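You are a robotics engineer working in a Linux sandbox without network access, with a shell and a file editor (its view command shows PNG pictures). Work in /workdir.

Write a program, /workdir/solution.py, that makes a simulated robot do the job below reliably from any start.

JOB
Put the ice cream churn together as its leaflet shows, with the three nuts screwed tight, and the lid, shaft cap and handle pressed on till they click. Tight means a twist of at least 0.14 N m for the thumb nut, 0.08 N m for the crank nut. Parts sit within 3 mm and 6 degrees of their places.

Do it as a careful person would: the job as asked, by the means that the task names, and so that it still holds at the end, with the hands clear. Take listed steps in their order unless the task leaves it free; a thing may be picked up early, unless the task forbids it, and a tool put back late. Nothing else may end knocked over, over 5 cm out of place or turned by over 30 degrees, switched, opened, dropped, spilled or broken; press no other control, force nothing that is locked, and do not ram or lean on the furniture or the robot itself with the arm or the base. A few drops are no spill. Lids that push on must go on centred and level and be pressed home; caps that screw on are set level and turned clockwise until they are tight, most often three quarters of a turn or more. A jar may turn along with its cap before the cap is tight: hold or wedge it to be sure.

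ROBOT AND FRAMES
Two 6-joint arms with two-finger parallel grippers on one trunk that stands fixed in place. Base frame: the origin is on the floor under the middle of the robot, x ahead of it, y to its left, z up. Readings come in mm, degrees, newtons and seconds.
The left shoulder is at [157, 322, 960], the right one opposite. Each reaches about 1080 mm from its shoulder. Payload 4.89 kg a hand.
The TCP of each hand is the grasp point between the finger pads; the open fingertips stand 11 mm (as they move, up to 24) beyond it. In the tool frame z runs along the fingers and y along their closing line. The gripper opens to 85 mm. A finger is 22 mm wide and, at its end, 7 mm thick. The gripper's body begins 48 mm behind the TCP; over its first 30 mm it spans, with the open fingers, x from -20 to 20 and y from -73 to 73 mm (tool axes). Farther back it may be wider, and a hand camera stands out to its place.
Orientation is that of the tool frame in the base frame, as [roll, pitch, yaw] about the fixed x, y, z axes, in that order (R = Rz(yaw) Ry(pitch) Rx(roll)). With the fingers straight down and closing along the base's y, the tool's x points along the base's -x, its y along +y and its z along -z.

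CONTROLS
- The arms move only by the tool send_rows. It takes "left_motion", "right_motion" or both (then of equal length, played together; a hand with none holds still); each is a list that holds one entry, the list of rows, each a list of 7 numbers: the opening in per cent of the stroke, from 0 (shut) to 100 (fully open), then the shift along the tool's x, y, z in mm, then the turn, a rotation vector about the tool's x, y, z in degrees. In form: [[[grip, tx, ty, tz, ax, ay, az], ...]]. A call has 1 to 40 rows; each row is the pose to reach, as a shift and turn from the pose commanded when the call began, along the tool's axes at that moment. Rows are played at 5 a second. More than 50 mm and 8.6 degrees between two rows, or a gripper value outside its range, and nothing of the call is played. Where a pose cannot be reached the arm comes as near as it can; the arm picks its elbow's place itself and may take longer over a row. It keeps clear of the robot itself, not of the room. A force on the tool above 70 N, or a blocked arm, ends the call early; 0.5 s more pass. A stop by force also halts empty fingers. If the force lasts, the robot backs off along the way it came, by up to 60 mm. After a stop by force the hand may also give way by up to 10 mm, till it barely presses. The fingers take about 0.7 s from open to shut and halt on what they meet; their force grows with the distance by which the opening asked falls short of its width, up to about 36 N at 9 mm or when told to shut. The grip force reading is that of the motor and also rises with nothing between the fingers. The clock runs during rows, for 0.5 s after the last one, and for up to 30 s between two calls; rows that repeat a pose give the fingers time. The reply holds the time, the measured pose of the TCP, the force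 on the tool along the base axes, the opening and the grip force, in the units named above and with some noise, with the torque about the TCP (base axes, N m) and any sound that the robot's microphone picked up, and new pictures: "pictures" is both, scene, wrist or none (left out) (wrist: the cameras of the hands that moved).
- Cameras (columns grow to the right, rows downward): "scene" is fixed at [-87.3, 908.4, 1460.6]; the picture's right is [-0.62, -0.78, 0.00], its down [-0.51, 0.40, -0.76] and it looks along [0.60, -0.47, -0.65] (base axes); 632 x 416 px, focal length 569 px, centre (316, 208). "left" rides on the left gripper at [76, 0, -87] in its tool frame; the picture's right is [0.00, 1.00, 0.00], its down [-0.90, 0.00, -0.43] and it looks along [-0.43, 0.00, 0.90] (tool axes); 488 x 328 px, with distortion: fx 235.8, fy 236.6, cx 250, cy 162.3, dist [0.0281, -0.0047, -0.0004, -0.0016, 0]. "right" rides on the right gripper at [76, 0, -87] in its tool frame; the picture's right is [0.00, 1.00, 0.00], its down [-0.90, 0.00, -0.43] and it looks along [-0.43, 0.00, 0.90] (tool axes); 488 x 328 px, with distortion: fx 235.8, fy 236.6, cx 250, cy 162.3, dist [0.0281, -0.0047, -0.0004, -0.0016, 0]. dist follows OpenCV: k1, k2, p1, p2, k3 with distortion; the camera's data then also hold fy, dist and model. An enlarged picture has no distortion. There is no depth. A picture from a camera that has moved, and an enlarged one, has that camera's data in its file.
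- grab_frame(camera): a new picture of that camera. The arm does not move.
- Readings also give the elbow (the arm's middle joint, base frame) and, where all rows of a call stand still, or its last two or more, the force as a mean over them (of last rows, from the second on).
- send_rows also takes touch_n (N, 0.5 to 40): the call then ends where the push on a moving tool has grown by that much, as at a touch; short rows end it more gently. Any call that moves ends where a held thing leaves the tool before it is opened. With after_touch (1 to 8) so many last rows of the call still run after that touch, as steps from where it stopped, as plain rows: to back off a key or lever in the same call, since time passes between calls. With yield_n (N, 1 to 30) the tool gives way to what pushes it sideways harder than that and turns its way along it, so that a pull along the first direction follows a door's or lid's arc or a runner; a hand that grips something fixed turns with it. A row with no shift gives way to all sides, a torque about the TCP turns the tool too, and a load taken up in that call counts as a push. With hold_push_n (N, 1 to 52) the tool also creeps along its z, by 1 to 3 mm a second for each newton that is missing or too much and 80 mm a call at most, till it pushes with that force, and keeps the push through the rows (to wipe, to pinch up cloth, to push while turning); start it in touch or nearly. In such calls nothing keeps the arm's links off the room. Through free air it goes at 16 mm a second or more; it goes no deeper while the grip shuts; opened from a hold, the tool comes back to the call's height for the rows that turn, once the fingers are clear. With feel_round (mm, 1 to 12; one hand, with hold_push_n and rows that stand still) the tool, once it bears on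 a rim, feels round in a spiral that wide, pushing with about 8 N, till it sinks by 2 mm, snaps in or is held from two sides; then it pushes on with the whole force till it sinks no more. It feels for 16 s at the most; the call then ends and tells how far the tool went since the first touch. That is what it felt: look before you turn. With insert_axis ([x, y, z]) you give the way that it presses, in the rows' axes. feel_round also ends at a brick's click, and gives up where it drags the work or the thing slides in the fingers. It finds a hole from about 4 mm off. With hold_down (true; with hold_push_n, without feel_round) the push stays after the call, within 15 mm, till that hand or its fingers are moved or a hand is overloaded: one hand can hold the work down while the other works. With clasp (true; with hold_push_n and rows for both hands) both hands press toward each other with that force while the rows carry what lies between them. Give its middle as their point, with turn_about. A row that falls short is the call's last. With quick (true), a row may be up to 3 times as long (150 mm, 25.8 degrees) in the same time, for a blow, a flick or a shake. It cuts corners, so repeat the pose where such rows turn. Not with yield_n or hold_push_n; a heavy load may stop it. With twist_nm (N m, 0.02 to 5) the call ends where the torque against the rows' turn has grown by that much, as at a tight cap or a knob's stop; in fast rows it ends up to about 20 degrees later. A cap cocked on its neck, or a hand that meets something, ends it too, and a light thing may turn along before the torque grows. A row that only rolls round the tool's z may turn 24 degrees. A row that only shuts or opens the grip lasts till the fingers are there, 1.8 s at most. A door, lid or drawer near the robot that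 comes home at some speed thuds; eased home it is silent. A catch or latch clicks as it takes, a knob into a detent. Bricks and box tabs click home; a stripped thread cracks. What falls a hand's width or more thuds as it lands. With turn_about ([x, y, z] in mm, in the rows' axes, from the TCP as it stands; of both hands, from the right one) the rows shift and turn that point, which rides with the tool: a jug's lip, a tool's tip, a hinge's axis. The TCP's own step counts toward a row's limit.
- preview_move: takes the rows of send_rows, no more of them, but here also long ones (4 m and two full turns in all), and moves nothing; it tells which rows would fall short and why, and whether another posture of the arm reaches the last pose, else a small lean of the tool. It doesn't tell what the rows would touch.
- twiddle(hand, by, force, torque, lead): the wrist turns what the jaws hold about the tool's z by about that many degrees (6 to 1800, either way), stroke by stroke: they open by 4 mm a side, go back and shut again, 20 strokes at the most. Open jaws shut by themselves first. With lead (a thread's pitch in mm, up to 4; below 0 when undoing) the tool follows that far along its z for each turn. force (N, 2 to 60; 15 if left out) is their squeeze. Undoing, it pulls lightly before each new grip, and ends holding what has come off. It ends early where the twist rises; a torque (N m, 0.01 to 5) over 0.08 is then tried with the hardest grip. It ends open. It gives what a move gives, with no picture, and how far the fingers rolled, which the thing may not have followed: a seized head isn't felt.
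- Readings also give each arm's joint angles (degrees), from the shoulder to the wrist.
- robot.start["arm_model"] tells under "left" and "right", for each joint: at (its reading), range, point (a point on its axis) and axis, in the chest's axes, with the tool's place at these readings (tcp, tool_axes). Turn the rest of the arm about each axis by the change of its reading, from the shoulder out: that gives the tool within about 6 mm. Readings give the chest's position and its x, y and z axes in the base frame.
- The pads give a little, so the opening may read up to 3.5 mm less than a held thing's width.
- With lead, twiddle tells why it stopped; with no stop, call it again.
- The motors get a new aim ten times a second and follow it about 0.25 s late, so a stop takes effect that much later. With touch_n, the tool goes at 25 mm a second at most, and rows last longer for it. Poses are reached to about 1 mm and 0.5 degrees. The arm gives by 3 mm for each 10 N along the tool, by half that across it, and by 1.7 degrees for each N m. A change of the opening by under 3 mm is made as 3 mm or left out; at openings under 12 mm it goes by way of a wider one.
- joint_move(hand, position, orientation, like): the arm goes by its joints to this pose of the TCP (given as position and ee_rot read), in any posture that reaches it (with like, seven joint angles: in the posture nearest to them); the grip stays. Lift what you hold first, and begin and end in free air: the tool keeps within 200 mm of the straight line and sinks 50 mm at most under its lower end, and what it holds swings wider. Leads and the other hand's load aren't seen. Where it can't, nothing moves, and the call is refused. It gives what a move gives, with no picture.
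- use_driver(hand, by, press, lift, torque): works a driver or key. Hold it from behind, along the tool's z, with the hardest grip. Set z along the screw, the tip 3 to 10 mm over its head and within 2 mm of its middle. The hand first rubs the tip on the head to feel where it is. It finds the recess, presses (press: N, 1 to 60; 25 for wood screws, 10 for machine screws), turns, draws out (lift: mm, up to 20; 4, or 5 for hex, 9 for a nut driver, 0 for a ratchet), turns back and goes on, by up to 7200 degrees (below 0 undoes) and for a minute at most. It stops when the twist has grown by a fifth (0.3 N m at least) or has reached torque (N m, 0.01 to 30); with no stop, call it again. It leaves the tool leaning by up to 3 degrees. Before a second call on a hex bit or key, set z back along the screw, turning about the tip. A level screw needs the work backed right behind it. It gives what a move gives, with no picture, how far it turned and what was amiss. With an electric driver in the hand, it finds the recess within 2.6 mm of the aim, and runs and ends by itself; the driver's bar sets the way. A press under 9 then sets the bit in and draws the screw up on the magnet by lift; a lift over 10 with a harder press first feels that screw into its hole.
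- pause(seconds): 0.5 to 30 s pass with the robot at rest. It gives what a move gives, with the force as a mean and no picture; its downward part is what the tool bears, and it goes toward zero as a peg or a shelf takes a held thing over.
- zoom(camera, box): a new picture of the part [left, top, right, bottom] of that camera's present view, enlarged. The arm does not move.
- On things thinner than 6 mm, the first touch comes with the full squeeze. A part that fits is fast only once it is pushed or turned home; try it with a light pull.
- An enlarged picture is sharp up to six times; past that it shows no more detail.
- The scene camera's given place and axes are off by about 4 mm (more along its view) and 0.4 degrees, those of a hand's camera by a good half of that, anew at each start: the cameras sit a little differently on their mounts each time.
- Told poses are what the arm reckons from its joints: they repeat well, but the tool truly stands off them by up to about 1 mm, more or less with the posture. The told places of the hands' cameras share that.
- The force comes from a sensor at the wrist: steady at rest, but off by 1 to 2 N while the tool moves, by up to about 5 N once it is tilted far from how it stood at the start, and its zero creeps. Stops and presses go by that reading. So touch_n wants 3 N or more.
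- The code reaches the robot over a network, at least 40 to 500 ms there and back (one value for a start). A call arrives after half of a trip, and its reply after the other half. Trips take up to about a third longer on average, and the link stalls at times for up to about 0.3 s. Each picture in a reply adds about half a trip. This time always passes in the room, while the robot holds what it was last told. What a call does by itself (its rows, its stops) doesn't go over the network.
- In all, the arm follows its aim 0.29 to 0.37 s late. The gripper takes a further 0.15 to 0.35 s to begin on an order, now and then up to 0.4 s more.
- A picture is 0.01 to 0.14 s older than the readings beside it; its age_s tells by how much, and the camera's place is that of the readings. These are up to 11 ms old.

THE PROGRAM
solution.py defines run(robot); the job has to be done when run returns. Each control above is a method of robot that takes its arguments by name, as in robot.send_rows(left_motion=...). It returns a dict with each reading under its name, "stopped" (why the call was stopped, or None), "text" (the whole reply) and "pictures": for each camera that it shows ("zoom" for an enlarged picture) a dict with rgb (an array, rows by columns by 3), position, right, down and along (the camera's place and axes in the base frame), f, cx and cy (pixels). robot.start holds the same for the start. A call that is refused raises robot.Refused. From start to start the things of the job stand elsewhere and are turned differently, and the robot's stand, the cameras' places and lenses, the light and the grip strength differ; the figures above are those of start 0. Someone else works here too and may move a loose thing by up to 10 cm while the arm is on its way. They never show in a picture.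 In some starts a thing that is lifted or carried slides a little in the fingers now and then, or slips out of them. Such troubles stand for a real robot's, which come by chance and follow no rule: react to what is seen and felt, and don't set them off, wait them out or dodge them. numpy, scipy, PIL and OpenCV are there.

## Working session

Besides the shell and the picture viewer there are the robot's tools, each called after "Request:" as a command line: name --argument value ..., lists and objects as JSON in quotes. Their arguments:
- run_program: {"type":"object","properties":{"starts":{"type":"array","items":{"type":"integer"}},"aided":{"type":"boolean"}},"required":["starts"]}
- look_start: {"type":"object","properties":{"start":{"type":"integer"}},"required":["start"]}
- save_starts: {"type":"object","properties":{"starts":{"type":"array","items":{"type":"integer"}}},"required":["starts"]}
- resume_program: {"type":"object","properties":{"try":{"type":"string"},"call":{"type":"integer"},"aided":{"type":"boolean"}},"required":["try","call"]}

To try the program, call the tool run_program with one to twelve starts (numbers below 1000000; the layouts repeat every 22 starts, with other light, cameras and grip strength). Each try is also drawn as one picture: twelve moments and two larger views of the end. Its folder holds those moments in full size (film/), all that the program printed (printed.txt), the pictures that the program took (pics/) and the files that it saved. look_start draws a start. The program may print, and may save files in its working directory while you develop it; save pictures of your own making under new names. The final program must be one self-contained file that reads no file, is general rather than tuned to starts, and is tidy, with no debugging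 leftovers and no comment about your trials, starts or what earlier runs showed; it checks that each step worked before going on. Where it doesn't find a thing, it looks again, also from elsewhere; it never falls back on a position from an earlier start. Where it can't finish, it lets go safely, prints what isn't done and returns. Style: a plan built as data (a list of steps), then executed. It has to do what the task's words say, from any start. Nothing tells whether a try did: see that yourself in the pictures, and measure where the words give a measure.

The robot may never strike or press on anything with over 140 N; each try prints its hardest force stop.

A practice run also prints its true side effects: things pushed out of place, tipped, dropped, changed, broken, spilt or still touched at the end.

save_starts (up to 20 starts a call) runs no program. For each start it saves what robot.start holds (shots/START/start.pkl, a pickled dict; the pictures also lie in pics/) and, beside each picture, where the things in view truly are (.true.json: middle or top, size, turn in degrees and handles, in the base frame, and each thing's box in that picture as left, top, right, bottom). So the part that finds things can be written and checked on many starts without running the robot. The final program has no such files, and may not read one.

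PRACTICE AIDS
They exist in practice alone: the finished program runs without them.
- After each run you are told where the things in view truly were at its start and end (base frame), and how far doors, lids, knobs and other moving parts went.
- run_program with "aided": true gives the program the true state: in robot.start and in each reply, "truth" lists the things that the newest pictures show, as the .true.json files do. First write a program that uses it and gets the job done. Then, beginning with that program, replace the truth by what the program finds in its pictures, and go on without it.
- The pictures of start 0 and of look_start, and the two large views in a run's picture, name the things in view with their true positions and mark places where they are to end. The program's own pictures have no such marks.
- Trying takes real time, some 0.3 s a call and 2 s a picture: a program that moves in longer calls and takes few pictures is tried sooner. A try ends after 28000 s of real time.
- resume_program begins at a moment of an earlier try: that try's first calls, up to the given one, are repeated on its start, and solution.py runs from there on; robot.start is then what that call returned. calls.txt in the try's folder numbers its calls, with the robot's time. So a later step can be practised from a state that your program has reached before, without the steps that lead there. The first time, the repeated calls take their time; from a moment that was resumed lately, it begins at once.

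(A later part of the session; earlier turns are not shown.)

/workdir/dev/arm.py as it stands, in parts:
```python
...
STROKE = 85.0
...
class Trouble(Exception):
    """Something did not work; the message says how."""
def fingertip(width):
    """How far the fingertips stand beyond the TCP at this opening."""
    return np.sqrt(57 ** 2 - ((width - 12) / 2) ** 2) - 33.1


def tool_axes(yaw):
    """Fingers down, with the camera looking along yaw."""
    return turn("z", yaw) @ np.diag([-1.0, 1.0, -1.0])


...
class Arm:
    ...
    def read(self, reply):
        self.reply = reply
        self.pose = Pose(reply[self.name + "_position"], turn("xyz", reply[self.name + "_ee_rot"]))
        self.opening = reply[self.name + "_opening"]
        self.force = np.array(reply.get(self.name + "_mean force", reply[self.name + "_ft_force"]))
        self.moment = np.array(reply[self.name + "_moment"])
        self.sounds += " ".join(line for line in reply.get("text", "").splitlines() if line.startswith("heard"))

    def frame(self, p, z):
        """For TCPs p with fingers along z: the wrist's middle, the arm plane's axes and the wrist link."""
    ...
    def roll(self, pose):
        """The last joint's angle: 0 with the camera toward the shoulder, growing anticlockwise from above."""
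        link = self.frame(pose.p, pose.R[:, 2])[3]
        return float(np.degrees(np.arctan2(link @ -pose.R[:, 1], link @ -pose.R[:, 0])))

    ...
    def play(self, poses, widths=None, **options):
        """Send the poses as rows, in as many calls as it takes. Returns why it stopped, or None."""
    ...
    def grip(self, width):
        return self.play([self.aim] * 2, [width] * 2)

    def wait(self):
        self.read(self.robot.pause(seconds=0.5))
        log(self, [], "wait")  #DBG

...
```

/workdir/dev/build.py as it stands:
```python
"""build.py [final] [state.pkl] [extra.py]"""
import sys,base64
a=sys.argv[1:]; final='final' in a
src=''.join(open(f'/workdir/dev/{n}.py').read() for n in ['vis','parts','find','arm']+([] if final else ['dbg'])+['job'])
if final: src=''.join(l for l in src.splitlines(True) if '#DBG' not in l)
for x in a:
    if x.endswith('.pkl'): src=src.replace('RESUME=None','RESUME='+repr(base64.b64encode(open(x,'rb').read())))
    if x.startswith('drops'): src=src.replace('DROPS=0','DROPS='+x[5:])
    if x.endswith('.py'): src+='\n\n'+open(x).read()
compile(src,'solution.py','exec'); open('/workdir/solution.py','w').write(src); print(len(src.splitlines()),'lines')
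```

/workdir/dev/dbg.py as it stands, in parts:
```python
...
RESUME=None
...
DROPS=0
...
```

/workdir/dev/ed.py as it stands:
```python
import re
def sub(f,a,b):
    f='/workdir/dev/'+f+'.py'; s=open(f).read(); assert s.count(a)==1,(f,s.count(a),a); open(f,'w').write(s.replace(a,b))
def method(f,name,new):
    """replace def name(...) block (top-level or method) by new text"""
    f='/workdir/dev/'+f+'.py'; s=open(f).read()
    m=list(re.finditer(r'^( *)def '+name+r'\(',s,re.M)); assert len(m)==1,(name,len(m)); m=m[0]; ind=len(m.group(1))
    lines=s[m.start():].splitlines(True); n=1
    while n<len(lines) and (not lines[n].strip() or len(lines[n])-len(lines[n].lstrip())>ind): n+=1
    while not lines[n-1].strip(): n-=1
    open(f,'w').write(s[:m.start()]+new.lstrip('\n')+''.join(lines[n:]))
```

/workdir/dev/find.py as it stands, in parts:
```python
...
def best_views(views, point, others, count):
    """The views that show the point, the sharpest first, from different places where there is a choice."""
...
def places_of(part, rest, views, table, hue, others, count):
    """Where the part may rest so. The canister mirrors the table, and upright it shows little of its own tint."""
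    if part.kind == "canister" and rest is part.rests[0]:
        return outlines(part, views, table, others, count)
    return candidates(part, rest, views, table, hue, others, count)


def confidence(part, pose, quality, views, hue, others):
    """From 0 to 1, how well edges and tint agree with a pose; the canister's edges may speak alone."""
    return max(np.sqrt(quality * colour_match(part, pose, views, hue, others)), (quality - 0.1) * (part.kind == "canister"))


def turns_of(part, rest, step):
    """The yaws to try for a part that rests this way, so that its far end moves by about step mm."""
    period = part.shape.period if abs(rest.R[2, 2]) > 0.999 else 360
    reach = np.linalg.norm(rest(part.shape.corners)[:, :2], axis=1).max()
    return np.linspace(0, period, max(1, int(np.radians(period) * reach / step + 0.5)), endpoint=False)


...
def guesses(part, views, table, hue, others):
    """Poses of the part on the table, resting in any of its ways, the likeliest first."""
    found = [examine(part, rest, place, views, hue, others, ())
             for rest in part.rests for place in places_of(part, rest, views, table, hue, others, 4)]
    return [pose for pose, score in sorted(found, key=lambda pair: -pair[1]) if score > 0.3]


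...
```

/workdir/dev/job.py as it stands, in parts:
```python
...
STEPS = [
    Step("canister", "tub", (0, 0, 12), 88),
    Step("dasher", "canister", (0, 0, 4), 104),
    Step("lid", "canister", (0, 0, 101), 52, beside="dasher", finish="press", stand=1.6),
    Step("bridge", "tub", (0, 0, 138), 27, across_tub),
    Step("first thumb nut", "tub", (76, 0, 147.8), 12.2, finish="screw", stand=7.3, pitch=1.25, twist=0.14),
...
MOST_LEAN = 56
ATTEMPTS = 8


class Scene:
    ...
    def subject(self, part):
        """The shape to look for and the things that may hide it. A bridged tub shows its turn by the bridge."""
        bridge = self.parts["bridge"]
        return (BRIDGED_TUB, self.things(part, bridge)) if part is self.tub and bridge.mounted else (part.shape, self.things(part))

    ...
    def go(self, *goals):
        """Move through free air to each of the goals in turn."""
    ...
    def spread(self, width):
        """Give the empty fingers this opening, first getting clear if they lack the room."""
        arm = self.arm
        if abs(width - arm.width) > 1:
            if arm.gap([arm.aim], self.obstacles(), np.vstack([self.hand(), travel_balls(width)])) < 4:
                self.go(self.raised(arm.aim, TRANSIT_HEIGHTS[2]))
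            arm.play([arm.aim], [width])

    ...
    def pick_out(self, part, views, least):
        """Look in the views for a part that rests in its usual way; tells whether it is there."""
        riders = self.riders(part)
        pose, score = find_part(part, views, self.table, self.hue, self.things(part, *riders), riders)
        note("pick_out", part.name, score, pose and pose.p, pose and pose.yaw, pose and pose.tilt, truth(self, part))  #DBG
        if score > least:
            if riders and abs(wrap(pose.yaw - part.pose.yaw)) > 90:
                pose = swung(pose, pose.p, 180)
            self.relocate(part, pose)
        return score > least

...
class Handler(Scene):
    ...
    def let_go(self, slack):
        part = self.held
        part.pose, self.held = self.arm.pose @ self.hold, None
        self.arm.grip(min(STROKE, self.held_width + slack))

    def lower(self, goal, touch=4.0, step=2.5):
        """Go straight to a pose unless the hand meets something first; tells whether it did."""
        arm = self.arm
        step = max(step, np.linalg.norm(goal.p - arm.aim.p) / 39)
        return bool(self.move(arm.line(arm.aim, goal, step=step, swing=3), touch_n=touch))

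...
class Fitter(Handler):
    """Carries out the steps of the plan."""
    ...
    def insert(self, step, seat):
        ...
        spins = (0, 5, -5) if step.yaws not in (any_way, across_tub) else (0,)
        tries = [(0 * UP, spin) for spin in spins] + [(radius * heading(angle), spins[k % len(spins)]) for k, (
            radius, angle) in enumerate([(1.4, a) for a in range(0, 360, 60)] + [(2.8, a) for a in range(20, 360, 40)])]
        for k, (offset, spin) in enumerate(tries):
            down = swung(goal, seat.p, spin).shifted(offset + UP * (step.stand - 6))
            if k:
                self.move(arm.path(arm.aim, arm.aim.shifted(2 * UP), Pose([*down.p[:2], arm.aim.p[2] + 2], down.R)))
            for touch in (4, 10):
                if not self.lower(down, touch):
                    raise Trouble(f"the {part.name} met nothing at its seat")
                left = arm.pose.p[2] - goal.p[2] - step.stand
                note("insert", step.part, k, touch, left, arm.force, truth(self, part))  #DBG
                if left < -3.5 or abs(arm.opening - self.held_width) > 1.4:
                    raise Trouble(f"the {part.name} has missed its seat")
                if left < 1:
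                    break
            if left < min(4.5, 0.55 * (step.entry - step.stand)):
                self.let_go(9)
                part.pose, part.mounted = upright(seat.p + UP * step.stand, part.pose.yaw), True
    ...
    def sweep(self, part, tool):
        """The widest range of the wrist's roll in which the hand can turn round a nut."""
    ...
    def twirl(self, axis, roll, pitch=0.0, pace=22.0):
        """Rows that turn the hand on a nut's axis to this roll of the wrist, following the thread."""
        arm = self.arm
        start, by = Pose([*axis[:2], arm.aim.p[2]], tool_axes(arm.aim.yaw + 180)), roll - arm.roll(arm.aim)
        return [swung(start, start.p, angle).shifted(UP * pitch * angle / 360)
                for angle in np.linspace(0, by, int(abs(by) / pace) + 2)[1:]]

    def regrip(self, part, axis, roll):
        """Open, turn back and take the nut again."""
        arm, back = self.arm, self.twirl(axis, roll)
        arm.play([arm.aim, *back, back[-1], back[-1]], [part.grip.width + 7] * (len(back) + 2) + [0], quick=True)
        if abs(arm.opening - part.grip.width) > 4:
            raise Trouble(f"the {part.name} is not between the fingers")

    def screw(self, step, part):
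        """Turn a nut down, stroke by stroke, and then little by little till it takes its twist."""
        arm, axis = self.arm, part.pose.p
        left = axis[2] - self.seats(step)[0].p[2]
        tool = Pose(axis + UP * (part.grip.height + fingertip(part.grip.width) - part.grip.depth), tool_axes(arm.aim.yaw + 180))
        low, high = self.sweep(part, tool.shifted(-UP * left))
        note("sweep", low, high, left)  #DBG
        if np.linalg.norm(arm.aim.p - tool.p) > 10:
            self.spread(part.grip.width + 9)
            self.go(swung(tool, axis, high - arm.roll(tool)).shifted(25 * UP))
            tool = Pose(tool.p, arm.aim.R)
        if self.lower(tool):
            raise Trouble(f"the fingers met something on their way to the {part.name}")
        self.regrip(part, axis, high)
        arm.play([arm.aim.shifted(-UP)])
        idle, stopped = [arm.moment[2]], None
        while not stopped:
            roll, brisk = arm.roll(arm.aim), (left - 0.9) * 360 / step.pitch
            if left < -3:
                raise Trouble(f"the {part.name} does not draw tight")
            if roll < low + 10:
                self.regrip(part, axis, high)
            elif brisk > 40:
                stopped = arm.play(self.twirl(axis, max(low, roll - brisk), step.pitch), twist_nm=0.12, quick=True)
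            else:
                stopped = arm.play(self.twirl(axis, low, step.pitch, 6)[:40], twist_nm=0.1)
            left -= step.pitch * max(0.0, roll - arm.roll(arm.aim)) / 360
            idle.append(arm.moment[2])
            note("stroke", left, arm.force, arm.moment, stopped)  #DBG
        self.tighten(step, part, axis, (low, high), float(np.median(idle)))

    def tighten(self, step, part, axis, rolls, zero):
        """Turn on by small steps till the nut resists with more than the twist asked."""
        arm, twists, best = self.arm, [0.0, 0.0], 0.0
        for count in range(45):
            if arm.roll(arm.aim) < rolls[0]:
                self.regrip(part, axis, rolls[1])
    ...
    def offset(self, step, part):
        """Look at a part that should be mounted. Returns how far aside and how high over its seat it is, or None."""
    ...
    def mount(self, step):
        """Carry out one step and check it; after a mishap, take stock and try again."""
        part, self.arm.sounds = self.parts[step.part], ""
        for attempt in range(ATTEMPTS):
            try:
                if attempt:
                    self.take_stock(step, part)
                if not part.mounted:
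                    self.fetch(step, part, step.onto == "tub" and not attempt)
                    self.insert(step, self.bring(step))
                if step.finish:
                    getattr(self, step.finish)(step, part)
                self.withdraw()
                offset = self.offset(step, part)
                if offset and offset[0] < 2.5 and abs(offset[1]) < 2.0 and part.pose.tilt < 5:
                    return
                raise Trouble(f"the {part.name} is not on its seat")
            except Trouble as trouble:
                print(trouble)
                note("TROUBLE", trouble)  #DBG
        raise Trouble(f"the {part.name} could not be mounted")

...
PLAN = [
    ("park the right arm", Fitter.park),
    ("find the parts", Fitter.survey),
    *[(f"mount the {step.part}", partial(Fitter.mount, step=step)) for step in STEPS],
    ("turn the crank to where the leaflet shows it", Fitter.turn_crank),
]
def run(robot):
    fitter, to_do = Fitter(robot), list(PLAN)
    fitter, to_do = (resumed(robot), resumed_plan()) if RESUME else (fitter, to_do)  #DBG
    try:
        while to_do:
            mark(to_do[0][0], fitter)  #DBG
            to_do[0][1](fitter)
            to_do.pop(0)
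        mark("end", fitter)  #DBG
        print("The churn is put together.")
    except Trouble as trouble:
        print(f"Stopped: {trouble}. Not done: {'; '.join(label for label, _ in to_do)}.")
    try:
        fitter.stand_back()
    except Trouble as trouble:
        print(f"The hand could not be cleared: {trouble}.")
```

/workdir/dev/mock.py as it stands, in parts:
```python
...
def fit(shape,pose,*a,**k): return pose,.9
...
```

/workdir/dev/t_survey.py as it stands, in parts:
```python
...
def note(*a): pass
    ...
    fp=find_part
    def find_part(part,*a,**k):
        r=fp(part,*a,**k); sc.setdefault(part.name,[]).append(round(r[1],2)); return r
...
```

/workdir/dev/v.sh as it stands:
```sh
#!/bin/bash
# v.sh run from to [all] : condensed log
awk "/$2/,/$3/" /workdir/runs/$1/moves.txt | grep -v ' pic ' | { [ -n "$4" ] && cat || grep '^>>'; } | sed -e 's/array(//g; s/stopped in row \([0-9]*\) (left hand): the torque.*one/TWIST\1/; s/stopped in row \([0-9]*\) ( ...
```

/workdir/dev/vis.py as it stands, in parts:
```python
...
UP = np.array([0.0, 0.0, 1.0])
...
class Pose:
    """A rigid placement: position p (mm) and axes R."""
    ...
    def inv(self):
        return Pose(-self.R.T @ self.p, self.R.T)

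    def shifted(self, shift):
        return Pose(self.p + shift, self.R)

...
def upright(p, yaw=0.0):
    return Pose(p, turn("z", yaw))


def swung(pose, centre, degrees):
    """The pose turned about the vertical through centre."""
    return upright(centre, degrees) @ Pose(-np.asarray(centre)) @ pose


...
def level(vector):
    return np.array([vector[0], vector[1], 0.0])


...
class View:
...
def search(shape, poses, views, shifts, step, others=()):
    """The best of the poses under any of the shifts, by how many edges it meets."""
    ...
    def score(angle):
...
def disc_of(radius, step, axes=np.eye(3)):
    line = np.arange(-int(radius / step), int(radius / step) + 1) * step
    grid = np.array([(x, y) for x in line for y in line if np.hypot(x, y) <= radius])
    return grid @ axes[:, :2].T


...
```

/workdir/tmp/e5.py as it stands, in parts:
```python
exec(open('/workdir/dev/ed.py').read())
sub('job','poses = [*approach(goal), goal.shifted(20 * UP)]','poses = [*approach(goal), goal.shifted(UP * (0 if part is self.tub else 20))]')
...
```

```bash
cd /workdir; W=210 dev/v.sh 020_start53 '===== mount the handle' '===== turn' | cut -c1-210 | tail -42; echo; W=200 dev/v.sh 020_start53 '===== mount the handle' 'TROUBLE' all | tail -12
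```

```text
===== mount the handle call 590 real 2783 cpu 207
shunt handle 81.30 26 90.00 -40 0 0
measure handle 0.57 [508.55 -7.2 749.59] 17.19 81.64 moved [0.89 1.11 2.71] 0.12 TRUE[526, 0, 752] y119 t82 z732.0
colour 1.00
take handle 26.00 [ 0.29 0.45 -0.02] -40 TRUE[525, -2, 753] y124 t81 z732.0
hold handle (0.26, [0.19, 0.06, 0.34]), [ 0.06, 0.02, -0. ])) (0.54, [1.07, 0.02, 0.37]), [-0.21, -0.15, 0. ]))
hold handle (0.68, [-0.17, 0.13, 0.05]), [-0.12, -0.38, 0. ])) (0.67, [-0.4 , 0.13, 0.19]), [-0.14, -1.3 , 0. ]))
measure tub 0.92 [754.94 16.35 739.98] 42.76 0.01 moved [-0.04 -0.04 -0.15] 0.14 TRUE[755, 18, 820] y-137 t0 z740.0
measure crank 0.81 [729.49 -6.13 914.41] 24.25 2.77 moved [-0.35 0.63 0.03] -3.16 TRUE[759, 8, 926] y24 t3 z911.0
measure handle 0.77 [526.28 15.68 740.11] moved [ 0.7 -1.39 0.35] 0.00 TRUE[526, 17, 758] y153 t0 z740.0
colour 1.00
take handle 26.00 [0.07 0.52 0.12] 0 TRUE[526, 16, 759] y153 t0 z740.0
hold handle (0.65, [ 0.76, -0.07, 0.26]), [-0.19, 0.27, 0. ])) (0.69, [ 1. , -0.02, -0.02]), [-0.27, 0.32, 0. ]))
bring 0.92 [ 0.08 -0.16 -0.01] -0.08 TRUE[755, 18, 820] y-137 t0 z740.0
hold handle (0.56, [ 0.1 , 0.03, -0. ]), [-0.13, -0.04, -0. ])) (0.61, [ 0.29, 0.05, -0.4 ]), [-0.15, -0.1 , 0. ]))
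insert handle 0 4 13.80 [ 0.2 -0.6 -0.9] TRUE[791, 21, 954] y169 t1 z935.0
TROUBLE the handle met nothing at its seat
hold handle (0.71, [ 0.29, 0.01, -0.34]), [ 0.05, 0.66, -0. ])) (0.72, [ 0.46, -0.02, -0.54]), [ 0.12, 0.76, -0. ]))
measure tub 0.88 [754.91 16.18 740. ] 42.67 0.01 moved [-0.03 -0.17 0.02] -0.09 TRUE[755, 18, 820] y-137 t0 z740.0
measure crank 0.80 [729.05 -7.02 914.48] 23.94 2.28 moved [-0.38 -0.77 0.05] -0.21 TRUE[759, 8, 926] y24 t3 z911.0
measure handle 0.75 [760.47 207.27 739.83] 20.00 0.00 moved [ 1.32 -0.44 0.06] -0.00 TRUE[760, 209, 758] y174 t0 z740.0
colour 1.00
take handle 26.00 [ 0.01 -0.13 0.1 ] 0 TRUE[760, 208, 759] y174 t1 z740.0
hold handle (0.67, [ 0.51, -0.02, -0.11]), [-0.32, 0.09, 0. ])) (0.72, [ 0.71, 0.03, -0.37]), [-0.43, 0.12, 0. ]))
bring 0.93 [-0.1 0.26 0.04] 0.02 TRUE[755, 18, 820] y-137 t0 z740.0
hold handle (0.55, [0. , 0.01, 0.09]), [-0.04, 0.01, -0. ])) (0.56, [0. , 0.01, 0.13]), [-0.05, 0.07, 0. ]))
insert handle 0 4 -0.99 [-0.1 -0.2 0.4] TRUE[790, 21, 940] y154 t0 z922.0
top -0.95
press 14 -1.25 [-0.8 -0.8 8.1] 
press 22 -2.35 [-2.2 -1.7 13.8] heard: snap
measure tub 0.92 [755.05 16.3 740.11] 42.71 0.01 moved [0.14 0.12 0.12] 0.04 TRUE[755, 18, 820] y-137 t0 z740.0
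measure handle 0.66 [790.95 19.21 920.7 ] 0.33 1.28 moved [ 1.17 -0.83 -0.07] -0.01 TRUE[791, 21, 939] y155 t3 z919.0
measure handle 0.67 [790.9 19.21 920.73] 0.33 1.37 moved [ 1.12 -0.83 -1.63] -0.01 TRUE[791, 21, 939] y155 t3 z919.0
measure handle 0.25 [788.74 20.51 928.53] 0.34 0.15 moved [-1.04 0.47 -1.24] -0.00 TRUE[791, 21, 939] y155 t3 z919.0
measure handle 0.18 [788.6 21.25 939.12] 0.34 0.22 moved [-1.19 1.22 0.36] -0.00 TRUE[791, 21, 939] y155 t3 z919.0
offset handle 0.67 [ 1.12 -0.83 -0.03] 1.37
===== turn the crank to where the leaflet shows it call 667 real 3106 cpu 246

# 617 t 1338.8 l 2 p [526.5 15.3 795.2] r -2 e [ 0.2 -0.4 0.6] [ 0.1 0. -0. ] F [-0.2 -0.5 -1.4] M [ 0.07 0. -0.02] w 0 26 
hold handle (0.65, [ 0.76, -0.07, 0.26]), [-0.19, 0.27, 0. ])) (0.69, [ 1. , -0.02, -0.02]), [-0.27, 0.32, 0. ]))
# 619 t 1345.3 l 20 {'quick': True} p [790.1 21.9 992.6] r 4 e [-0.6 0.9 -0.3] [-0.4 -0.1 0.2] F [ 0. -0.6 -0.6] M [ 0.09 0.04 -0.03] w 0 26 
bring 0.92 [ 0.08 -0.16 -0.01] -0.08 TRUE[755, 18, 820] y-137 t0 z740.0
hold handle (0.56, [ 0.1 , 0.03, -0. ]), [-0.13, -0.04, -0. ])) (0.61, [ 0.29, 0.05, -0.4 ]), [-0.15, -0.1 , 0. ]))
# 622 t 1348.1 l 1 p [791.3 22. 990.7] r 4 e [0.4 0.9 0.8] [-0. 0.2 -0.3] F [-0.2 -0.3 -0.5] M [ 0.03 0. -0.01] w 0 26 
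# 623 t 1349.3 l 1 p [790.3 20.9 982.3] r 5 e [-0.6 -0.2 -0.6] [-0.1 -0.1 0.2] F [ 0.2 -0.4 -0.4] M [ 0.04 0.05 -0.02] w 0 26 
# 624 t 1351.7 l 6 {'touch_n': 4.0} p [791. 21.5 976.8] r 4 e [ 0.3 0.5 -0. ] [-0.1 -0.1 0.1] F [ 0.3 -0.4 -0.1] M [ 0.1 0.01 -0.02] w 0 26 stop6 touch
# 625 t 1353.2 l 9 {'touch_n': 4} p [791.1 21.1 976.3] r 5 e [0.4 0.1 0. ] [-0. -0.2 0.1] F [ 0.2 -0.6 -0.9] M [ 0.1 0.06 -0.02] w 0 26 stop3 touch
insert handle 0 4 13.80 [ 0.2 -0.6 -0.9] TRUE[791, 21, 954] y169 t1 z935.0
# 626 t 1355.8 l 8 {'touch_n': 10} p [791.4 20.3 961.3] r 5 e [ 0.5 -0.8 4.8] [0. 0. 0.2] F [ 0.6 -0.2 7.4] M [ 0.02 0.1 -0.02] w 0 26 
TROUBLE the handle met nothing at its seat
```

```bash
cd /workdir; W=210 dev/v.sh 020_start37 '===== mount the handle' '===== end' | tail -48
```

```text
===== mount the handle call 541 real 2344 cpu 205
shunt handle 81.30 26 -270.00 -40 0 0
measure handle 0.64 [652.94 -85.45 750.08] 165.16 81.75 moved [ 0.65 -1.28 0.21] -0.15 TRUE[634, -81, 752] y-92 t82 z732.0
colour 1.00
take handle 25.20 [ 0.21 -0.3 -0.04] -40 TRUE[634, -81, 752] y-92 t82 z732.0
hold handle (0.68, [-0.16, 0.16, -0.34]), [ 0.02, 0.2 , -0. ])) (0.67, [-0.15, 0.16, -0.33]), [ 0.02, 0.31, -0. ]))
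hold handle (0.7, [-0.18, -0.07, 0.05]), [-0.02, -0.35, 0. ])) (0.69, [-0.32, -0.07, 0.15]), [-0.01, -0.78, 0. ]))
measure tub 0.76 [735.02 0.4 739.91] 137.39 0.04 moved [-0.07 0.85 -0.16] -0.94 TRUE[733, -1, 820] y138 t0 z740.0
measure crank 0.79 [709.01 22.67 914.2 ] -25.86 1.80 moved [-0.17 -1.34 0.16] -2.04 TRUE[736, 7, 926] y-26 t3 z911.0
measure handle 0.72 [ 598.68 -105.47 740.65] -80.00 0.00 moved [0.84 0.83 0.9 ] -0.00 TRUE[597, -107, 758] y66 t0 z740.0
colour 1.00
take handle 25.20 [ 0.37 -0.07 0.38] 0 TRUE[598, -106, 759] y66 t0 z740.0
hold handle (0.61, [0.08, 0.04, 0.12]), [ 0.27, 0.18, -0. ])) (0.62, [0.09, 0.04, 0.16]), [ 0.27, 0.3 , -0. ]))
bring 0.85 [ 0.09 -0.24 -0.04] 0.54 TRUE[733, -1, 820] y138 t0 z740.0
hold handle (0.59, [ 0.19, -0.08, -0.18]), [ 0.09, 0.08, -0. ])) (0.59, [ 0.29, -0.08, -0.38]), [0.14, 0.03, 0. ]))
insert handle 0 4 -0.35 [-0.6 0.1 0.7] TRUE[768, -7, 940] y71 t0 z921.0
top -0.16
press 14 -0.66 [-0.9 0.2 6.9] 
press 22 -1.56 [-0.1 0.5 13.6] heard: snap
measure tub 0.84 [734.85 0.28 740.66] 138.09 0.04 moved [-0.17 -0.13 0.75] 0.70 TRUE[733, -1, 820] y138 t0 z740.0
measure handle 0.39 [769.45 -6.43 920.24] -74.19 0.48 moved [ 0.96 -0.44 -1.47] -0.00 TRUE[768, -7, 939] y74 t3 z920.0
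measure handle 0.39 [769.55 -6.3 921.13] -74.19 0.29 moved [ 1.06 -0.31 -2.19] -0.00 TRUE[768, -7, 939] y74 t3 z920.0
measure handle 0.16 [770.4 -5.93 930.18] -74.19 0.08 moved [ 1.9 0.06 -0.53] -0.00 TRUE[768, -7, 939] y74 t3 z920.0
measure handle 0.11 [767.12 -4.46 939.84] -74.19 0.05 moved [-1.37 1.53 0.13] 0.00 TRUE[768, -7, 939] y74 t3 z920.0
offset handle 0.39 [ 0.96 -0.44 -1.47] 0.48
TROUBLE the handle is not on its seat
measure tub 0.85 [734.82 0.47 740.6 ] 138.15 0.05 moved [-0.03 0.2 -0.06] 0.05 TRUE[733, -1, 820] y138 t0 z740.0
measure handle 0.60 [769.26 -5.73 920.59] -74.14 1.15 moved [ 0.79 0.04 -1.06] -0.01 TRUE[768, -7, 939] y74 t3 z920.0
measure handle 0.59 [769.44 -5.63 920.54] -74.14 0.97 moved [ 0.97 0.13 -2.71] -0.00 TRUE[768, -7, 939] y74 t3 z920.0
measure handle 0.16 [768.71 -4.48 928.61] -74.14 0.14 moved [ 0.24 1.28 -2.04] 0.00 TRUE[768, -7, 939] y74 t3 z920.0
measure handle 0.11 [768.21 -3.54 939.42] -74.14 0.08 moved [-0.26 2.22 -0.23] 0.00 TRUE[768, -7, 939] y74 t3 z920.0
offset handle 0.60 [ 0.79 0.04 -1.06] 1.15
measure tub 0.77 [734.97 0.05 740.81] 138.18 0.05 moved [ 0.15 -0.42 0.22] 0.03 TRUE[733, -1, 820] y138 t0 z740.0
measure handle 0.65 [768.8 -5.74 920.79] -74.13 2.13 moved [ 0.19 0.43 -1.07] -0.01 TRUE[768, -7, 939] y74 t3 z920.0
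measure handle 0.65 [768.79 -5.77 920.82] -74.13 2.13 moved [ 0.18 0.41 -2.64] -0.01 TRUE[768, -7, 939] y74 t3 z920.0
measure handle 0.18 [769.64 -5.41 931.59] -74.11 1.16 moved [1.03 0.77 0.72] 0.00 TRUE[768, -7, 939] y74 t3 z920.0
measure handle 0.09 [768.72 -4.02 939.56] -74.12 1.15 moved [ 0.11 2.15 -0.3 ] -0.00 TRUE[768, -7, 939] y74 t3 z920.0
offset handle 0.65 [ 0.18 0.41 -1.04] 2.13
===== turn the crank to where the leaflet shows it call 603 real 2559 cpu 237
measure tub 0.81 [734.77 -0.1 740.2 ] 138.46 0.05 moved [-0.2 -0.15 -0.61] 0.28 TRUE[733, -1, 820] y138 t0 z740.0
measure crank 0.88 [707.47 22.81 914.52] 76.20 1.72 moved [-0.86 1.15 0.02] -3.18 TRUE[714, 53, 926] y77 t2 z911.0
===== end call 616 real 2608 cpu 241
```

```bash
cd /workdir; W=170 dev/v.sh 020_start46 '===== mount the crank nut' '===== mount the handle' all | grep -v -E '^tighten|^stroke' | awk '/^bring/{p=1} p' | sed "s/{'twist_nm': 0.12, 'quick': True}/TW/; s/{'quick': True}/Q/; s/ e \(\[[^]]*\]\) \[[^]]*\]/ e \1/" | head -64
```

```text
bring 0.79 [ 0.21 0.16 -0.02] -0.09 TRUE[638, -73, 820] y130 t0 z740.0
hold crank nut (0.22, [-0.06, 0.14, -0.22]), [0.14, 0.13, 0. ])) (0.48, [ 0.39, -0.11, -1.82]), [0.08, 0.05, 0. ]))
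# 460 t 833.4 l 1 p [616.8 -48. 974.3] r -16 e [ 0. 0.3 -0.4] F [ 0.2 0.2 -0.4] M [-0.02 0.01 0.01] w 0 21.6 
# 461 t 834.3 l 1 p [616.9 -48.4 968. ] r -16 e [ 0.1 -0.1 0.3] F [ 0.3 0.6 -0.4] M [-0.08 0.03 0. ] w 0 21.6 
# 462 t 836 l 6 {'touch_n': 4} p [615.9 -47.9 960.1] r -16 e [-0.9 0.4 -0. ] F [-0.6 1.1 -0.1] M [ 0.02 0.02 -0.01] w 0 21.6 stop6 touch
insert crank nut 0 4 -0.10 [-0.6 1.1 -0.1] TRUE[615, -47, 943] y69 t0 z935.0
# 463 t 837.6 l 2 p [616.8 -48.2 960. ] r -16 e [-0. 0.1 -0.1] F [-0.2 0.4 0.2] M [ 0.02 -0.01 0. ] w 30.6 30.8 
sweep -165 165 6.00
# 464 t 838.7 l 1 {'touch_n': 4.0} p [615.9 -48.1 961.1] r -16 e [-0.2 -0.1 -0.5] F [ 0.2 1.1 -0.1] M [-0.15 0.03 -0.01] w 30.6 30.8 
# 465 t 842.2 l 12 Q p [616. -48. 962.1] r 165 e [-0.1 -0. 0.5] F [ 0.7 0.4 -0.1] M [-0.04 0.07 -0.01] w 0 21.6 
# 466 t 843.1 l 1 p [616. -48. 962.1] r 165 e [-0.1 -0. 1.5] F [0.6 0.4 1.8] M [-0.02 0.06 0. ] w 0 21.6 
# 467 t 847 l 16 TW p [616.5 -47.2 961. ] r -165 e [0.4 0.8 1.3] F [1.2 3.5 3.1] M [-0.11 0.07 0.01] w 0 21.6 
# 468 t 852.5 l 19 Q p [616.3 -47.8 959.9] r 165 e [0.2 0.2 0.2] F [ 1.1 1.4 -0.5] M [-0.07 -0.04 0.01] w 0 21.6 
# 469 t 856.5 l 16 TW p [616.1 -47.4 958.9] r -165 e [0. 0.6 0.2] F [ 1.1 2.8 -0.1] M [-0.04 0.11 0.01] w 0 21.6 
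# 470 t 861.8 l 19 Q p [616.1 -48.1 958.8] r 165 e [ 0. -0.1 0.1] F [ 0.4 1. -0.4] M [-0.01 -0.07 0.01] w 0 21.6 
# 471 t 865.5 l 15 TW p [616.7 -47.2 958.2] r -165 e [0.6 0.8 0.4] F [ 0.2 3.6 -0.3] M [0.01 0.14 0. ] w 0 21.6 
# 472 t 870.8 l 19 Q p [616.4 -47.9 957.7] r 165 e [ 0.3 0.1 -0.1] F [ 0.5 0.5 -0.2] M [ 0.08 -0.05 0. ] w 0 21.6 
# 473 t 875.5 l 16 TW p [616.4 -47.1 957.2] r -165 e [0.3 0.9 0.3] F [0.4 4.8 1.3] M [-0.07 0.19 0.01] w 0 21.6 
# 474 t 881.2 l 19 Q p [616.5 -48.1 957.2] r 165 e [ 0.4 -0.1 0.3] F [ 1.3 1.6 -0.1] M [-0.07 -0.03 -0.02] w 0 21.6 
# 475 t 885.2 l 16 TW p [616.5 -47.1 956.9] r -165 e [0.4 0.9 0.9] F [0. 6.8 2.6] M [0.03 0.1 0. ] w 0 21.6 
# 476 t 891.1 l 19 Q p [615.5 -49.1 956.8] r 165 e [-0.6 -1.1 0.8] F [-2. -1. 0.6] M [-0.09 0.18 0. ] w 0 21.6 
# 477 t 894 l 9 TW p [617.8 -45.9 962.8] r -21 e [1.7 2.1 7.3] F [ 0.7 7.6 12.7] M [-0.05 -0.15 0.07] w 0 21.6 
# 478 t 899.6 l 24 {'twist_nm': 0.1} p [617.1 -45.4 957.8] r -164 e [1. 2.6 2.7] F [0.6 8. 6.2] M [ 0.55 0.06 -0.01] w 0 21.6 
# 479 t 906.2 l 19 Q p [616.2 -48.2 955.2] r 165 e [ 0.1 -0.2 0.1] F [ 0.2 0.6 -0.5] M [-0.08 -0.03 -0.01] w 0 0 
TROUBLE the crank nut is not between the fingers
# 480 t 907.3 l 2 p [ 615.9 -48.2 1000.5] r 165 e [-0.2 -0.2 0.4] F [ 0.6 0.3 -0.9] M [-0.04 0.08 -0.01] w 0 0 
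# 481 t 908.5 l 2 Q p [569.5 -2.7 997.8] r 163 e [-0.3 -0.4 -0.9] F [ 0.5 0.3 -0.1] M [-0.03 0.05 0. ] w 0 0 
# 484 t 909.8 l 2 Q p [616.2 -48. 999. ] r 165 e [ 0.1 -0. 0.3] F [ 0.2 0.6 -0.2] M [-0.07 0.02 -0.01] w 0 0 
measure tub 0.11 [644.36 -73.04 739.74] 128.78 0.03 moved [6.31 0.46 0.2 ] -1.42 TRUE[625, -92, 820] y173 t0 z740.0
# 487 t 915.3 l 1 p [616.1 -47.5 999.1] r 165 e [-0.1 0.5 0.1] F [ 0.4 0.6 -0.2] M [-0.07 0.07 -0.01] w 85 84.8 
# 488 t 919.5 l 17 Q p [ 555.2 -53.3 1040.2] r -5 e [ 0.1 -0. -0.1] F [-0.4 0.8 -0.1] M [-0.1 -0.08 -0.02] w 85 84.8 
# 493 t 921.1 l 2 Q p [ 617.5 9.7 1040.9] r -24 e [0.4 0.5 0.6] F [ 0.7 0.6 -1.1] M [-0.06 0.11 0.02] w 85 84.8 
pick_out tub 0.65 [626.45 -95.22 739.27] 172.95 0.00 TRUE[625, -92, 820] y173 t0 z740.0
# 498 t 928.5 l 3 Q p [ 635.3 -140.3 997.1] r -14 e [-0.9 -0.5 -1.3] F [-0.2 0.7 -0.5] M [-0.09 -0.04 0.01] w 85 84.8 
# 501 t 929.8 l 2 Q p [592.7 -91.1 998. ] r -15 e [-0.3 0.2 -0.4] F [ 0.9 0.1 -0.6] M [0. 0.12 0. ] w 85 84.8 
measure tub 0.71 [624.88 -92.73 739.78] 172.83 0.00 moved [-1.57 2.5 0.5 ] -0.12 TRUE[625, -92, 820] y173 t0 z740.0
measure crank nut 0.53 [591.4 -88.64 930.67] 57.62 0.24 moved [-0. 0.1 1.56] 0.00 TRUE[591, -88, 938] y135 t0 z930.0
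measure crank nut 0.46 [591.26 -88.46 931.78] 57.62 0.29 moved [-0.14 0.27 -2.08] 0.00 TRUE[591, -88, 938] y135 t0 z930.0
measure crank nut 0.35 [590.35 -87.49 935.24] 57.62 0.16 moved [-1.05 1.24 0.13] -0.00 TRUE[591, -88, 938] y135 t0 z930.0
measure crank nut 0.22 [590.26 -87.7 938.38] 57.62 0.09 moved [-1.14 1.03 -0.23] 0.00 TRUE[591, -88, 938] y135 t0 z930.0
offset crank nut 0.53 [-0. 0.1 1.56] 0.24
sweep -165 165 1.56
# 504 t 936.1 l 1 p [592.7 -91. 998. ] r -15 e [0. 0.1 0. ] F [ 1. 0.2 -0.6] M [ 0.02 0.16 -0.01] w 30.9 31.2 
# 505 t 940.3 l 17 Q p [591.5 -88.8 983.1] r 165 e [ 0.1 -0.2 0.7] F [ 0.5 0.8 -0.3] M [-0.1 0.07 0. ] w 30.9 31.2 
# 506 t 943.2 l 11 {'touch_n': 4.0} p [591.9 -88.4 957.2] r 165 e [ 0.5 0.2 -0.2] F [ 0.8 0.5 -0.5] M [-0.06 0.11 0.01] w 30.9 31.2 
# 507 t 944.9 l 4 Q p [592. -88.3 957.3] r 165 e [ 0.6 0.3 -0.1] F [ 0.8 1. -0.4] M [-0.09 0.07 0.01] w 0 22 
# 508 t 945.8 l 1 p [592. -88.3 957.3] r 165 e [0.6 0.3 0.9] F [0.6 1. 2. ] M [-0.07 0.09 0.02] w 0 22 
# 509 t 949.5 l 11 TW p [591.3 -87.2 956.8] r -72 e [-0.1 1.4 1.1] F [-2. 3.1 2.6] M [-0.05 0.04 0.02] w 0 22 
# 510 t 953.5 l 16 {'twist_nm': 0.1} p [591.8 -88.2 956.6] r -165 e [0.4 0.4 1.2] F [0.6 0.3 2.4] M [-0.03 0.04 0.02] w 0 22 
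# 511 t 958.8 l 19 Q p [591.6 -88.6 955.2] r 165 e [ 0.2 0. -0.2] F [-0.2 0.1 -1. ] M [-0.02 0.04 0. ] w 0 21.6 
# 512 t 961.2 l 40 {'twist_nm': 0.1} p [590.8 -88.4 955. ] r 123 e [-0.6 0.2 -0.3] F [-1.4 0.6 -0.3] M [-0.05 -0.06 -0.12] w 0 21.6 TWIST8
# 513 t 962.4 l 0 wait p [590.8 -88.4 955. ] r 123 e [-0.6 0.2 -0.3] F [-1.3 0.6 -0.4] M [-0.04 -0.03 -0.12] w 0 21.6 
# 514 t 963.5 l 2 p [591.1 -88.4 955. ] r 122 e [-0.3 0.2 0. ] F [-2.7 2.4 -0.6] M [-0.1 0.06 0.12] w 0 21.6 
# 515 t 964.6 l 2 p [591.3 -88.4 955.1] r 120 e [-0.1 0.2 0.1] F [-2.6 1.8 0. ] M [-0.01 0.08 0.13] w 0 21.6 
# 516 t 965.7 l 2 p [591.2 -88.4 955.1] r 119 e [-0.2 0.2 0.1] F [-2.3 2. 0.4] M [-0.06 0.07 0.15] w 0 21.6 
# 517 t 966.8 l 2 p [590.8 -88.3 954.9] r 117 e [-0.6 0.3 -0.1] F [-1.5 0.6 -1.1] M [0.03 0.11 0.15] w 0 21.6 
# 518 t 967.9 l 2 p [591.1 -88.4 955. ] r 116 e [-0.3 0.2 0. ] F [-2.5 2. -0.4] M [-0.02 0.16 0.16] w 0 21.6 
# 519 t 969.5 l 2 p [591.5 -88.4 955.2] r 116 e [0.1 0.2 0.2] F [-0.2 0.7 -0.9] M [ 0.01 0.07 -0.01] w 28.9 29.6 
# 520 t 970.6 l 2 p [ 591.4 -88.4 1000. ] r 116 e [0. 0.2 0. ] F [ 0.7 0.5 -0.3] M [-0.07 0.09 -0.02] w 28.9 29.6 
# 521 t 971.8 l 2 Q p [ 600.9 -24.4 1000.1] r 111 e [ 1. -0.2 -0.4] F [ 0.4 0.5 -0.5] M [-0.05 0.04 0. ] w 28.9 29.6 
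# 524 t 973.1 l 2 Q p [ 590.6 -89.2 1000.5] r 116 e [-0.7 -0.5 0. ] F [0.1 0.5 0.4] M [-0.06 0.02 0. ] w 28.9 29.6 
measure tub 0.73 [625.44 -92.96 739.82] 172.65 0.00 moved [ 0.56 -0.23 0.05] -0.18 TRUE[624, -92, 820] y173 t0 z740.0
measure crank nut 0.72 [591.58 -88.58 928.84] 57.44 0.09 moved [-0.4 0.27 -0.32] -0.00 TRUE[591, -88, 937] y116 t0 z929.0
offset crank nut 0.72 [-0.4 0.27 -0.32] 0.09
```

```bash
cd /workdir; cp dev/job.py tmp/job_v4.py; cat > tmp/e.py <<'EOF'
exec(open('/workdir/dev/ed.py').read())
method('job','screw','''
    def screw(self, step, part):
        """Turn a nut down, stroke by stroke, and then little by little till it takes its twist.

        Turning off the nut's axis would rock the tub, so each stroke is centred by the pull felt in the last one."""
        arm, axis = self.arm, part.pose.p
        left = axis[2] - self.seats(step)[0].p[2]
        tool = Pose(axis + UP * (part.grip.height + fingertip(part.grip.width) - part.grip.depth), tool_axes(arm.aim.yaw + 180))
        low, high = self.sweep(part, tool.shifted(-UP * left))
        note("sweep", low, high, left)  #DBG
        if np.linalg.norm(arm.aim.p - tool.p) > 10:
            self.spread(part.grip.width + 9)
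            self.go(swung(tool, axis, high - arm.roll(tool)).shifted(25 * UP))
            tool = Pose(tool.p, arm.aim.R)
        if self.lower(tool):
            raise Trouble(f"the fingers met something on their way to the {part.name}")
        arm.wait()
        zero, idle, stroke = arm.force, [arm.moment[2]], SHORT_STROKE
        self.regrip(part, axis, high)
        arm.play([arm.aim.shifted(-UP)])
        while left > -3:
            end, brisk = max(low, high - stroke), (left - 0.9) * 360 / step.pitch
            if brisk > 40:
                stopped = arm.play(self.twirl(axis, max(end, high - brisk), step.pitch), twist_nm=0.12, quick=True)
            else:
                stopped = arm.play(self.twirl(axis, end, step.pitch, 6), twist_nm=0.1)
            left -= step.pitch * max(0.0, high - arm.roll(arm.aim)) / 360
            note("stroke", left, arm.force - zero, axis, arm.moment, stopped)  #DBG
            if stopped:
                return self.tighten(step, part, axis, (low, high), float(np.median(idle)))
            idle.append(arm.moment[2])
            pull = level(arm.force - zero)
            axis, stroke = axis + np.clip(0.2 * pull, -1, 1), LONG_STROKE if np.linalg.norm(pull) < 3 else SHORT_STROKE
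            self.regrip(part, axis, high)
        raise Trouble(f"the {part.name} does not draw tight")
''')
sub('job','ATTEMPTS = 8\n','SHORT_STROKE, LONG_STROKE = 70, 170\nATTEMPTS = 8\n')
sub('job','''        self.arm.grip(min(STROKE, self.held_width + slack))
''','''        self.arm.grip(min(STROKE, self.held_width + slack))
        self.arm.aim = self.arm.pose
''')
sub('job','''                if not self.lower(down, touch):
                    raise Trouble(f"the {part.name} met nothing at its seat")
                left''','''                self.lower(down, touch)
                left''')
sub('job','abs(offset[1]) < 2.0 and part.pose.tilt < 5:','-3.5 < offset[1] < 2.0 and part.pose.tilt < 5:')
# the bridged tub in the wide search
method('find','examine','''
def examine(part, rest, place, views, hue, others, riders=(), shape=None):
    """The part's best pose near a place on the table, and a score from 0 to 1. riders: things in the part's frame."""
    shape = shape or part.shape
    views = best_views(views, place + UP * rest(shape.centre)[2], others, 3)
    if not views:
        return None, 0.0
    step = float(np.clip(shape.size / 14, 2, 5))
    poses = [upright(place, yaw) @ rest for yaw in turns_of(part, rest, 2 * step)]
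    pose, _ = search(shape, poses, views[:2], disc_of(6 + min(0.6 * shape.size, 36), step), 1.5 * step)
    others = others + [(rider, pose @ seat) for rider, seat in riders]
    pose, quality = fit(shape, pose, views, (9, 9, 2, 0.01, 0.01, 9 if len(poses) > 1 else 0.01), others, (5, 3))
    return pose, confidence(part, pose, quality, views, hue, others)
''')
method('find','find_part','''
def find_part(part, shape, views, table, hue, others, riders):
    """The likeliest pose in the views of a part in its usual rest, and its score. riders: what is mounted on it."""
    best, seats = (None, 0.0), [(rider, part.pose.inv() @ rider.pose) for rider in riders]
    beacons = [(rider, seat) for rider, seat in seats if rider.kind in ("lid", "bridge")]
    riders = [(rider.shape, seat) for rider, seat in seats if rider.kind != "bridge"]
    for beacon, seat in (*beacons, (part, part.rests[0])):
        for place in places_of(beacon, seat, views, table, hue, others, 6 if beacon is part else 1):
            best = max(best, examine(part, part.rests[0], place, views, hue, others, riders, shape), key=lambda found: found[1])
            if best[1] > 0.8:
                return best
    return best
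''')
sub('find','examine(part, rest, place, views, hue, others, ())','examine(part, rest, place, views, hue, others)')
sub('job','find_part(part, views, self.table,','find_part(part, self.subject(part)[0], views, self.table,')
sub('job','if RESUME else (fitter, to_do)','if RESUME and robot.start["time_s"] else (fitter, to_do)')
sub('job','fitter, to_do = Fitter(robot), list(PLAN)\n','fitter, to_do = Fitter(robot), list(PLAN)\n')
EOF
python3 tmp/e.py; grep -n "def run" -A8 dev/job.py; sed -i 's/def find_part(part,\*a,\*\*k)/def find_part(part,*a,**k)/' dev/t_survey.py
cat > dev/x_quick.py <<'EOF'
def _quick():
    for i,s in enumerate(STEPS):
        if s.finish=='screw':
            STEPS[i]=s._replace(finish='',stand=0,entry=s.entry-s.stand,seat=(*s.seat[:2],s.seat[2]+s.stand)); PLAN[i+2]=(PLAN[i+2][0],partial(Fitter.mount,step=STEPS[i]))
_run=run
def run(robot):
    global DROPS
    if robot.start['time_s'] and NORMAL_ON_RESUME: DROPS=0
    else: _quick()
    _run(robot)
NORMAL_ON_RESUME=True
EOF
python3 dev/mock.py 0 ; python3 dev/build.py drops1 runs/020_start53/state_166.pkl dev/x_quick.py; sed -n '/def resumed(/,/return s/p' dev/dbg.py | head -3; grep -n "pictures" dev/arm.py dev/job.py
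```

```text
1032:def run(robot):
1033-    fitter, to_do = Fitter(robot), list(PLAN)
1034-    fitter, to_do = (resumed(robot), resumed_plan()) if RESUME and robot.start["time_s"] else (fitter, to_do)  #DBG
1035-    try:
1036-        while to_do:
1037-            mark(to_do[0][0], fitter)  #DBG
1038-            to_do[0][1](fitter)
1039-            to_do.pop(0)
1040-        mark("end", fitter)  #DBG
0 OK t701 calls347 pics152 carry9469 cpu49 ['first thumb nut/30', 'sw135', 'sw330', 'sw330', 'handle/42'] [596. 285.]
2227 lines
def resumed(robot):
    st=pickle.loads(base64.b64decode(RESUME)); s=Fitter.__new__(Fitter)
    vars(s).update({k:_dec(v) for k,v in st['scene'].items()}); s.parts={}
dev/arm.py:109:        self.lens = robot.start["pictures"][name]
dev/arm.py:231:        view = View(reply["pictures"]["zoom"], self.mount)
dev/job.py:93:        self.table = find_table([plain_view(picture) for picture in robot.start["pictures"].values()])
```

```bash
cd /workdir; python3 - <<'EOF'
exec(open('/workdir/dev/ed.py').read())
sub('job','''def run(robot):
''','''def run(robot):
    if RESUME and robot.start["time_s"]: Fitter.__init__ = lambda *a: None  #DBG
''')
EOF
python3 dev/build.py drops1 runs/020_start53/state_166.pkl dev/x_quick.py
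```

```text
2228 lines
```

Request:
resume_program --try "020_start53" --call 166 --aided true

```text
start 53: the program ran to its end; ended at 1448 s after 499 calls; force stops 0; side effects: none; picture: runs/021_start53/film.png
truly, at the start (base frame, mm): churn tub middle [762.0, 37.0, 820.0], turned -158.0 degrees; churn canister middle [955.0, 170.0, 794.0], turned -59.0 degrees; churn dasher middle [1097.0, 153.0, 814.0], turned 157.0 degrees; gear bridge middle [658.0, 231.0, 770.0], turned -139.0 degrees; large gear middle [803.0, 222.0, 745.0], turned 28.0 degrees; small gear middle [611.0, -235.0, 760.0], turned 31.0 degrees; churn crank middle [554.0, -114.0, 753.0], turned 76.0 degrees; canister lid middle [891.0, 337.0, 751.0], turned -162.0 degrees; thumb nut middle [726.0, 199.0, 747.0], turned 75.0 degrees; thumb nut middle [641.0, 118.0, 747.0], turned -24.0 degrees; shaft cap middle [1020.0, 229.0, 747.0], turned 123.0 degrees; crank nut middle [564.0, 103.0, 748.0], turned 50.0 degrees; crank handle middle [526.0, 0.0, 752.0], turned 119.0 degrees
truly, at the end (base frame, mm): churn tub middle [761.0, 34.0, 820.0], turned -160.0 degrees; churn canister middle [761.0, 33.0, 806.0], turned -76.0 degrees; churn dasher middle [768.0, 35.0, 830.0], turned 97.0 degrees; gear bridge middle [762.0, 34.0, 908.0], turned -160.0 degrees; large gear middle [761.0, 34.0, 893.0], turned -35.0 degrees; small gear middle [729.0, 22.0, 908.0], turned -166.0 degrees; churn crank middle [704.0, 43.0, 926.0], turned 139.0 degrees; canister lid middle [761.0, 33.0, 864.0], turned 163.0 degrees; thumb nut middle [832.0, 59.0, 895.0], turned 31.0 degrees; thumb nut middle [689.0, 8.0, 895.0], turned -45.0 degrees; shaft cap middle [761.0, 34.0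, 905.0], turned 57.0 degrees; crank nut middle [729.0, 22.0, 937.0], turned 53.0 degrees; crank handle middle [678.0, 66.0, 939.0], turned 28.0 degrees; churn leaflet middle [890.0, -127.0, 873.0], turned -135.0 degrees
The churn is put together.
```

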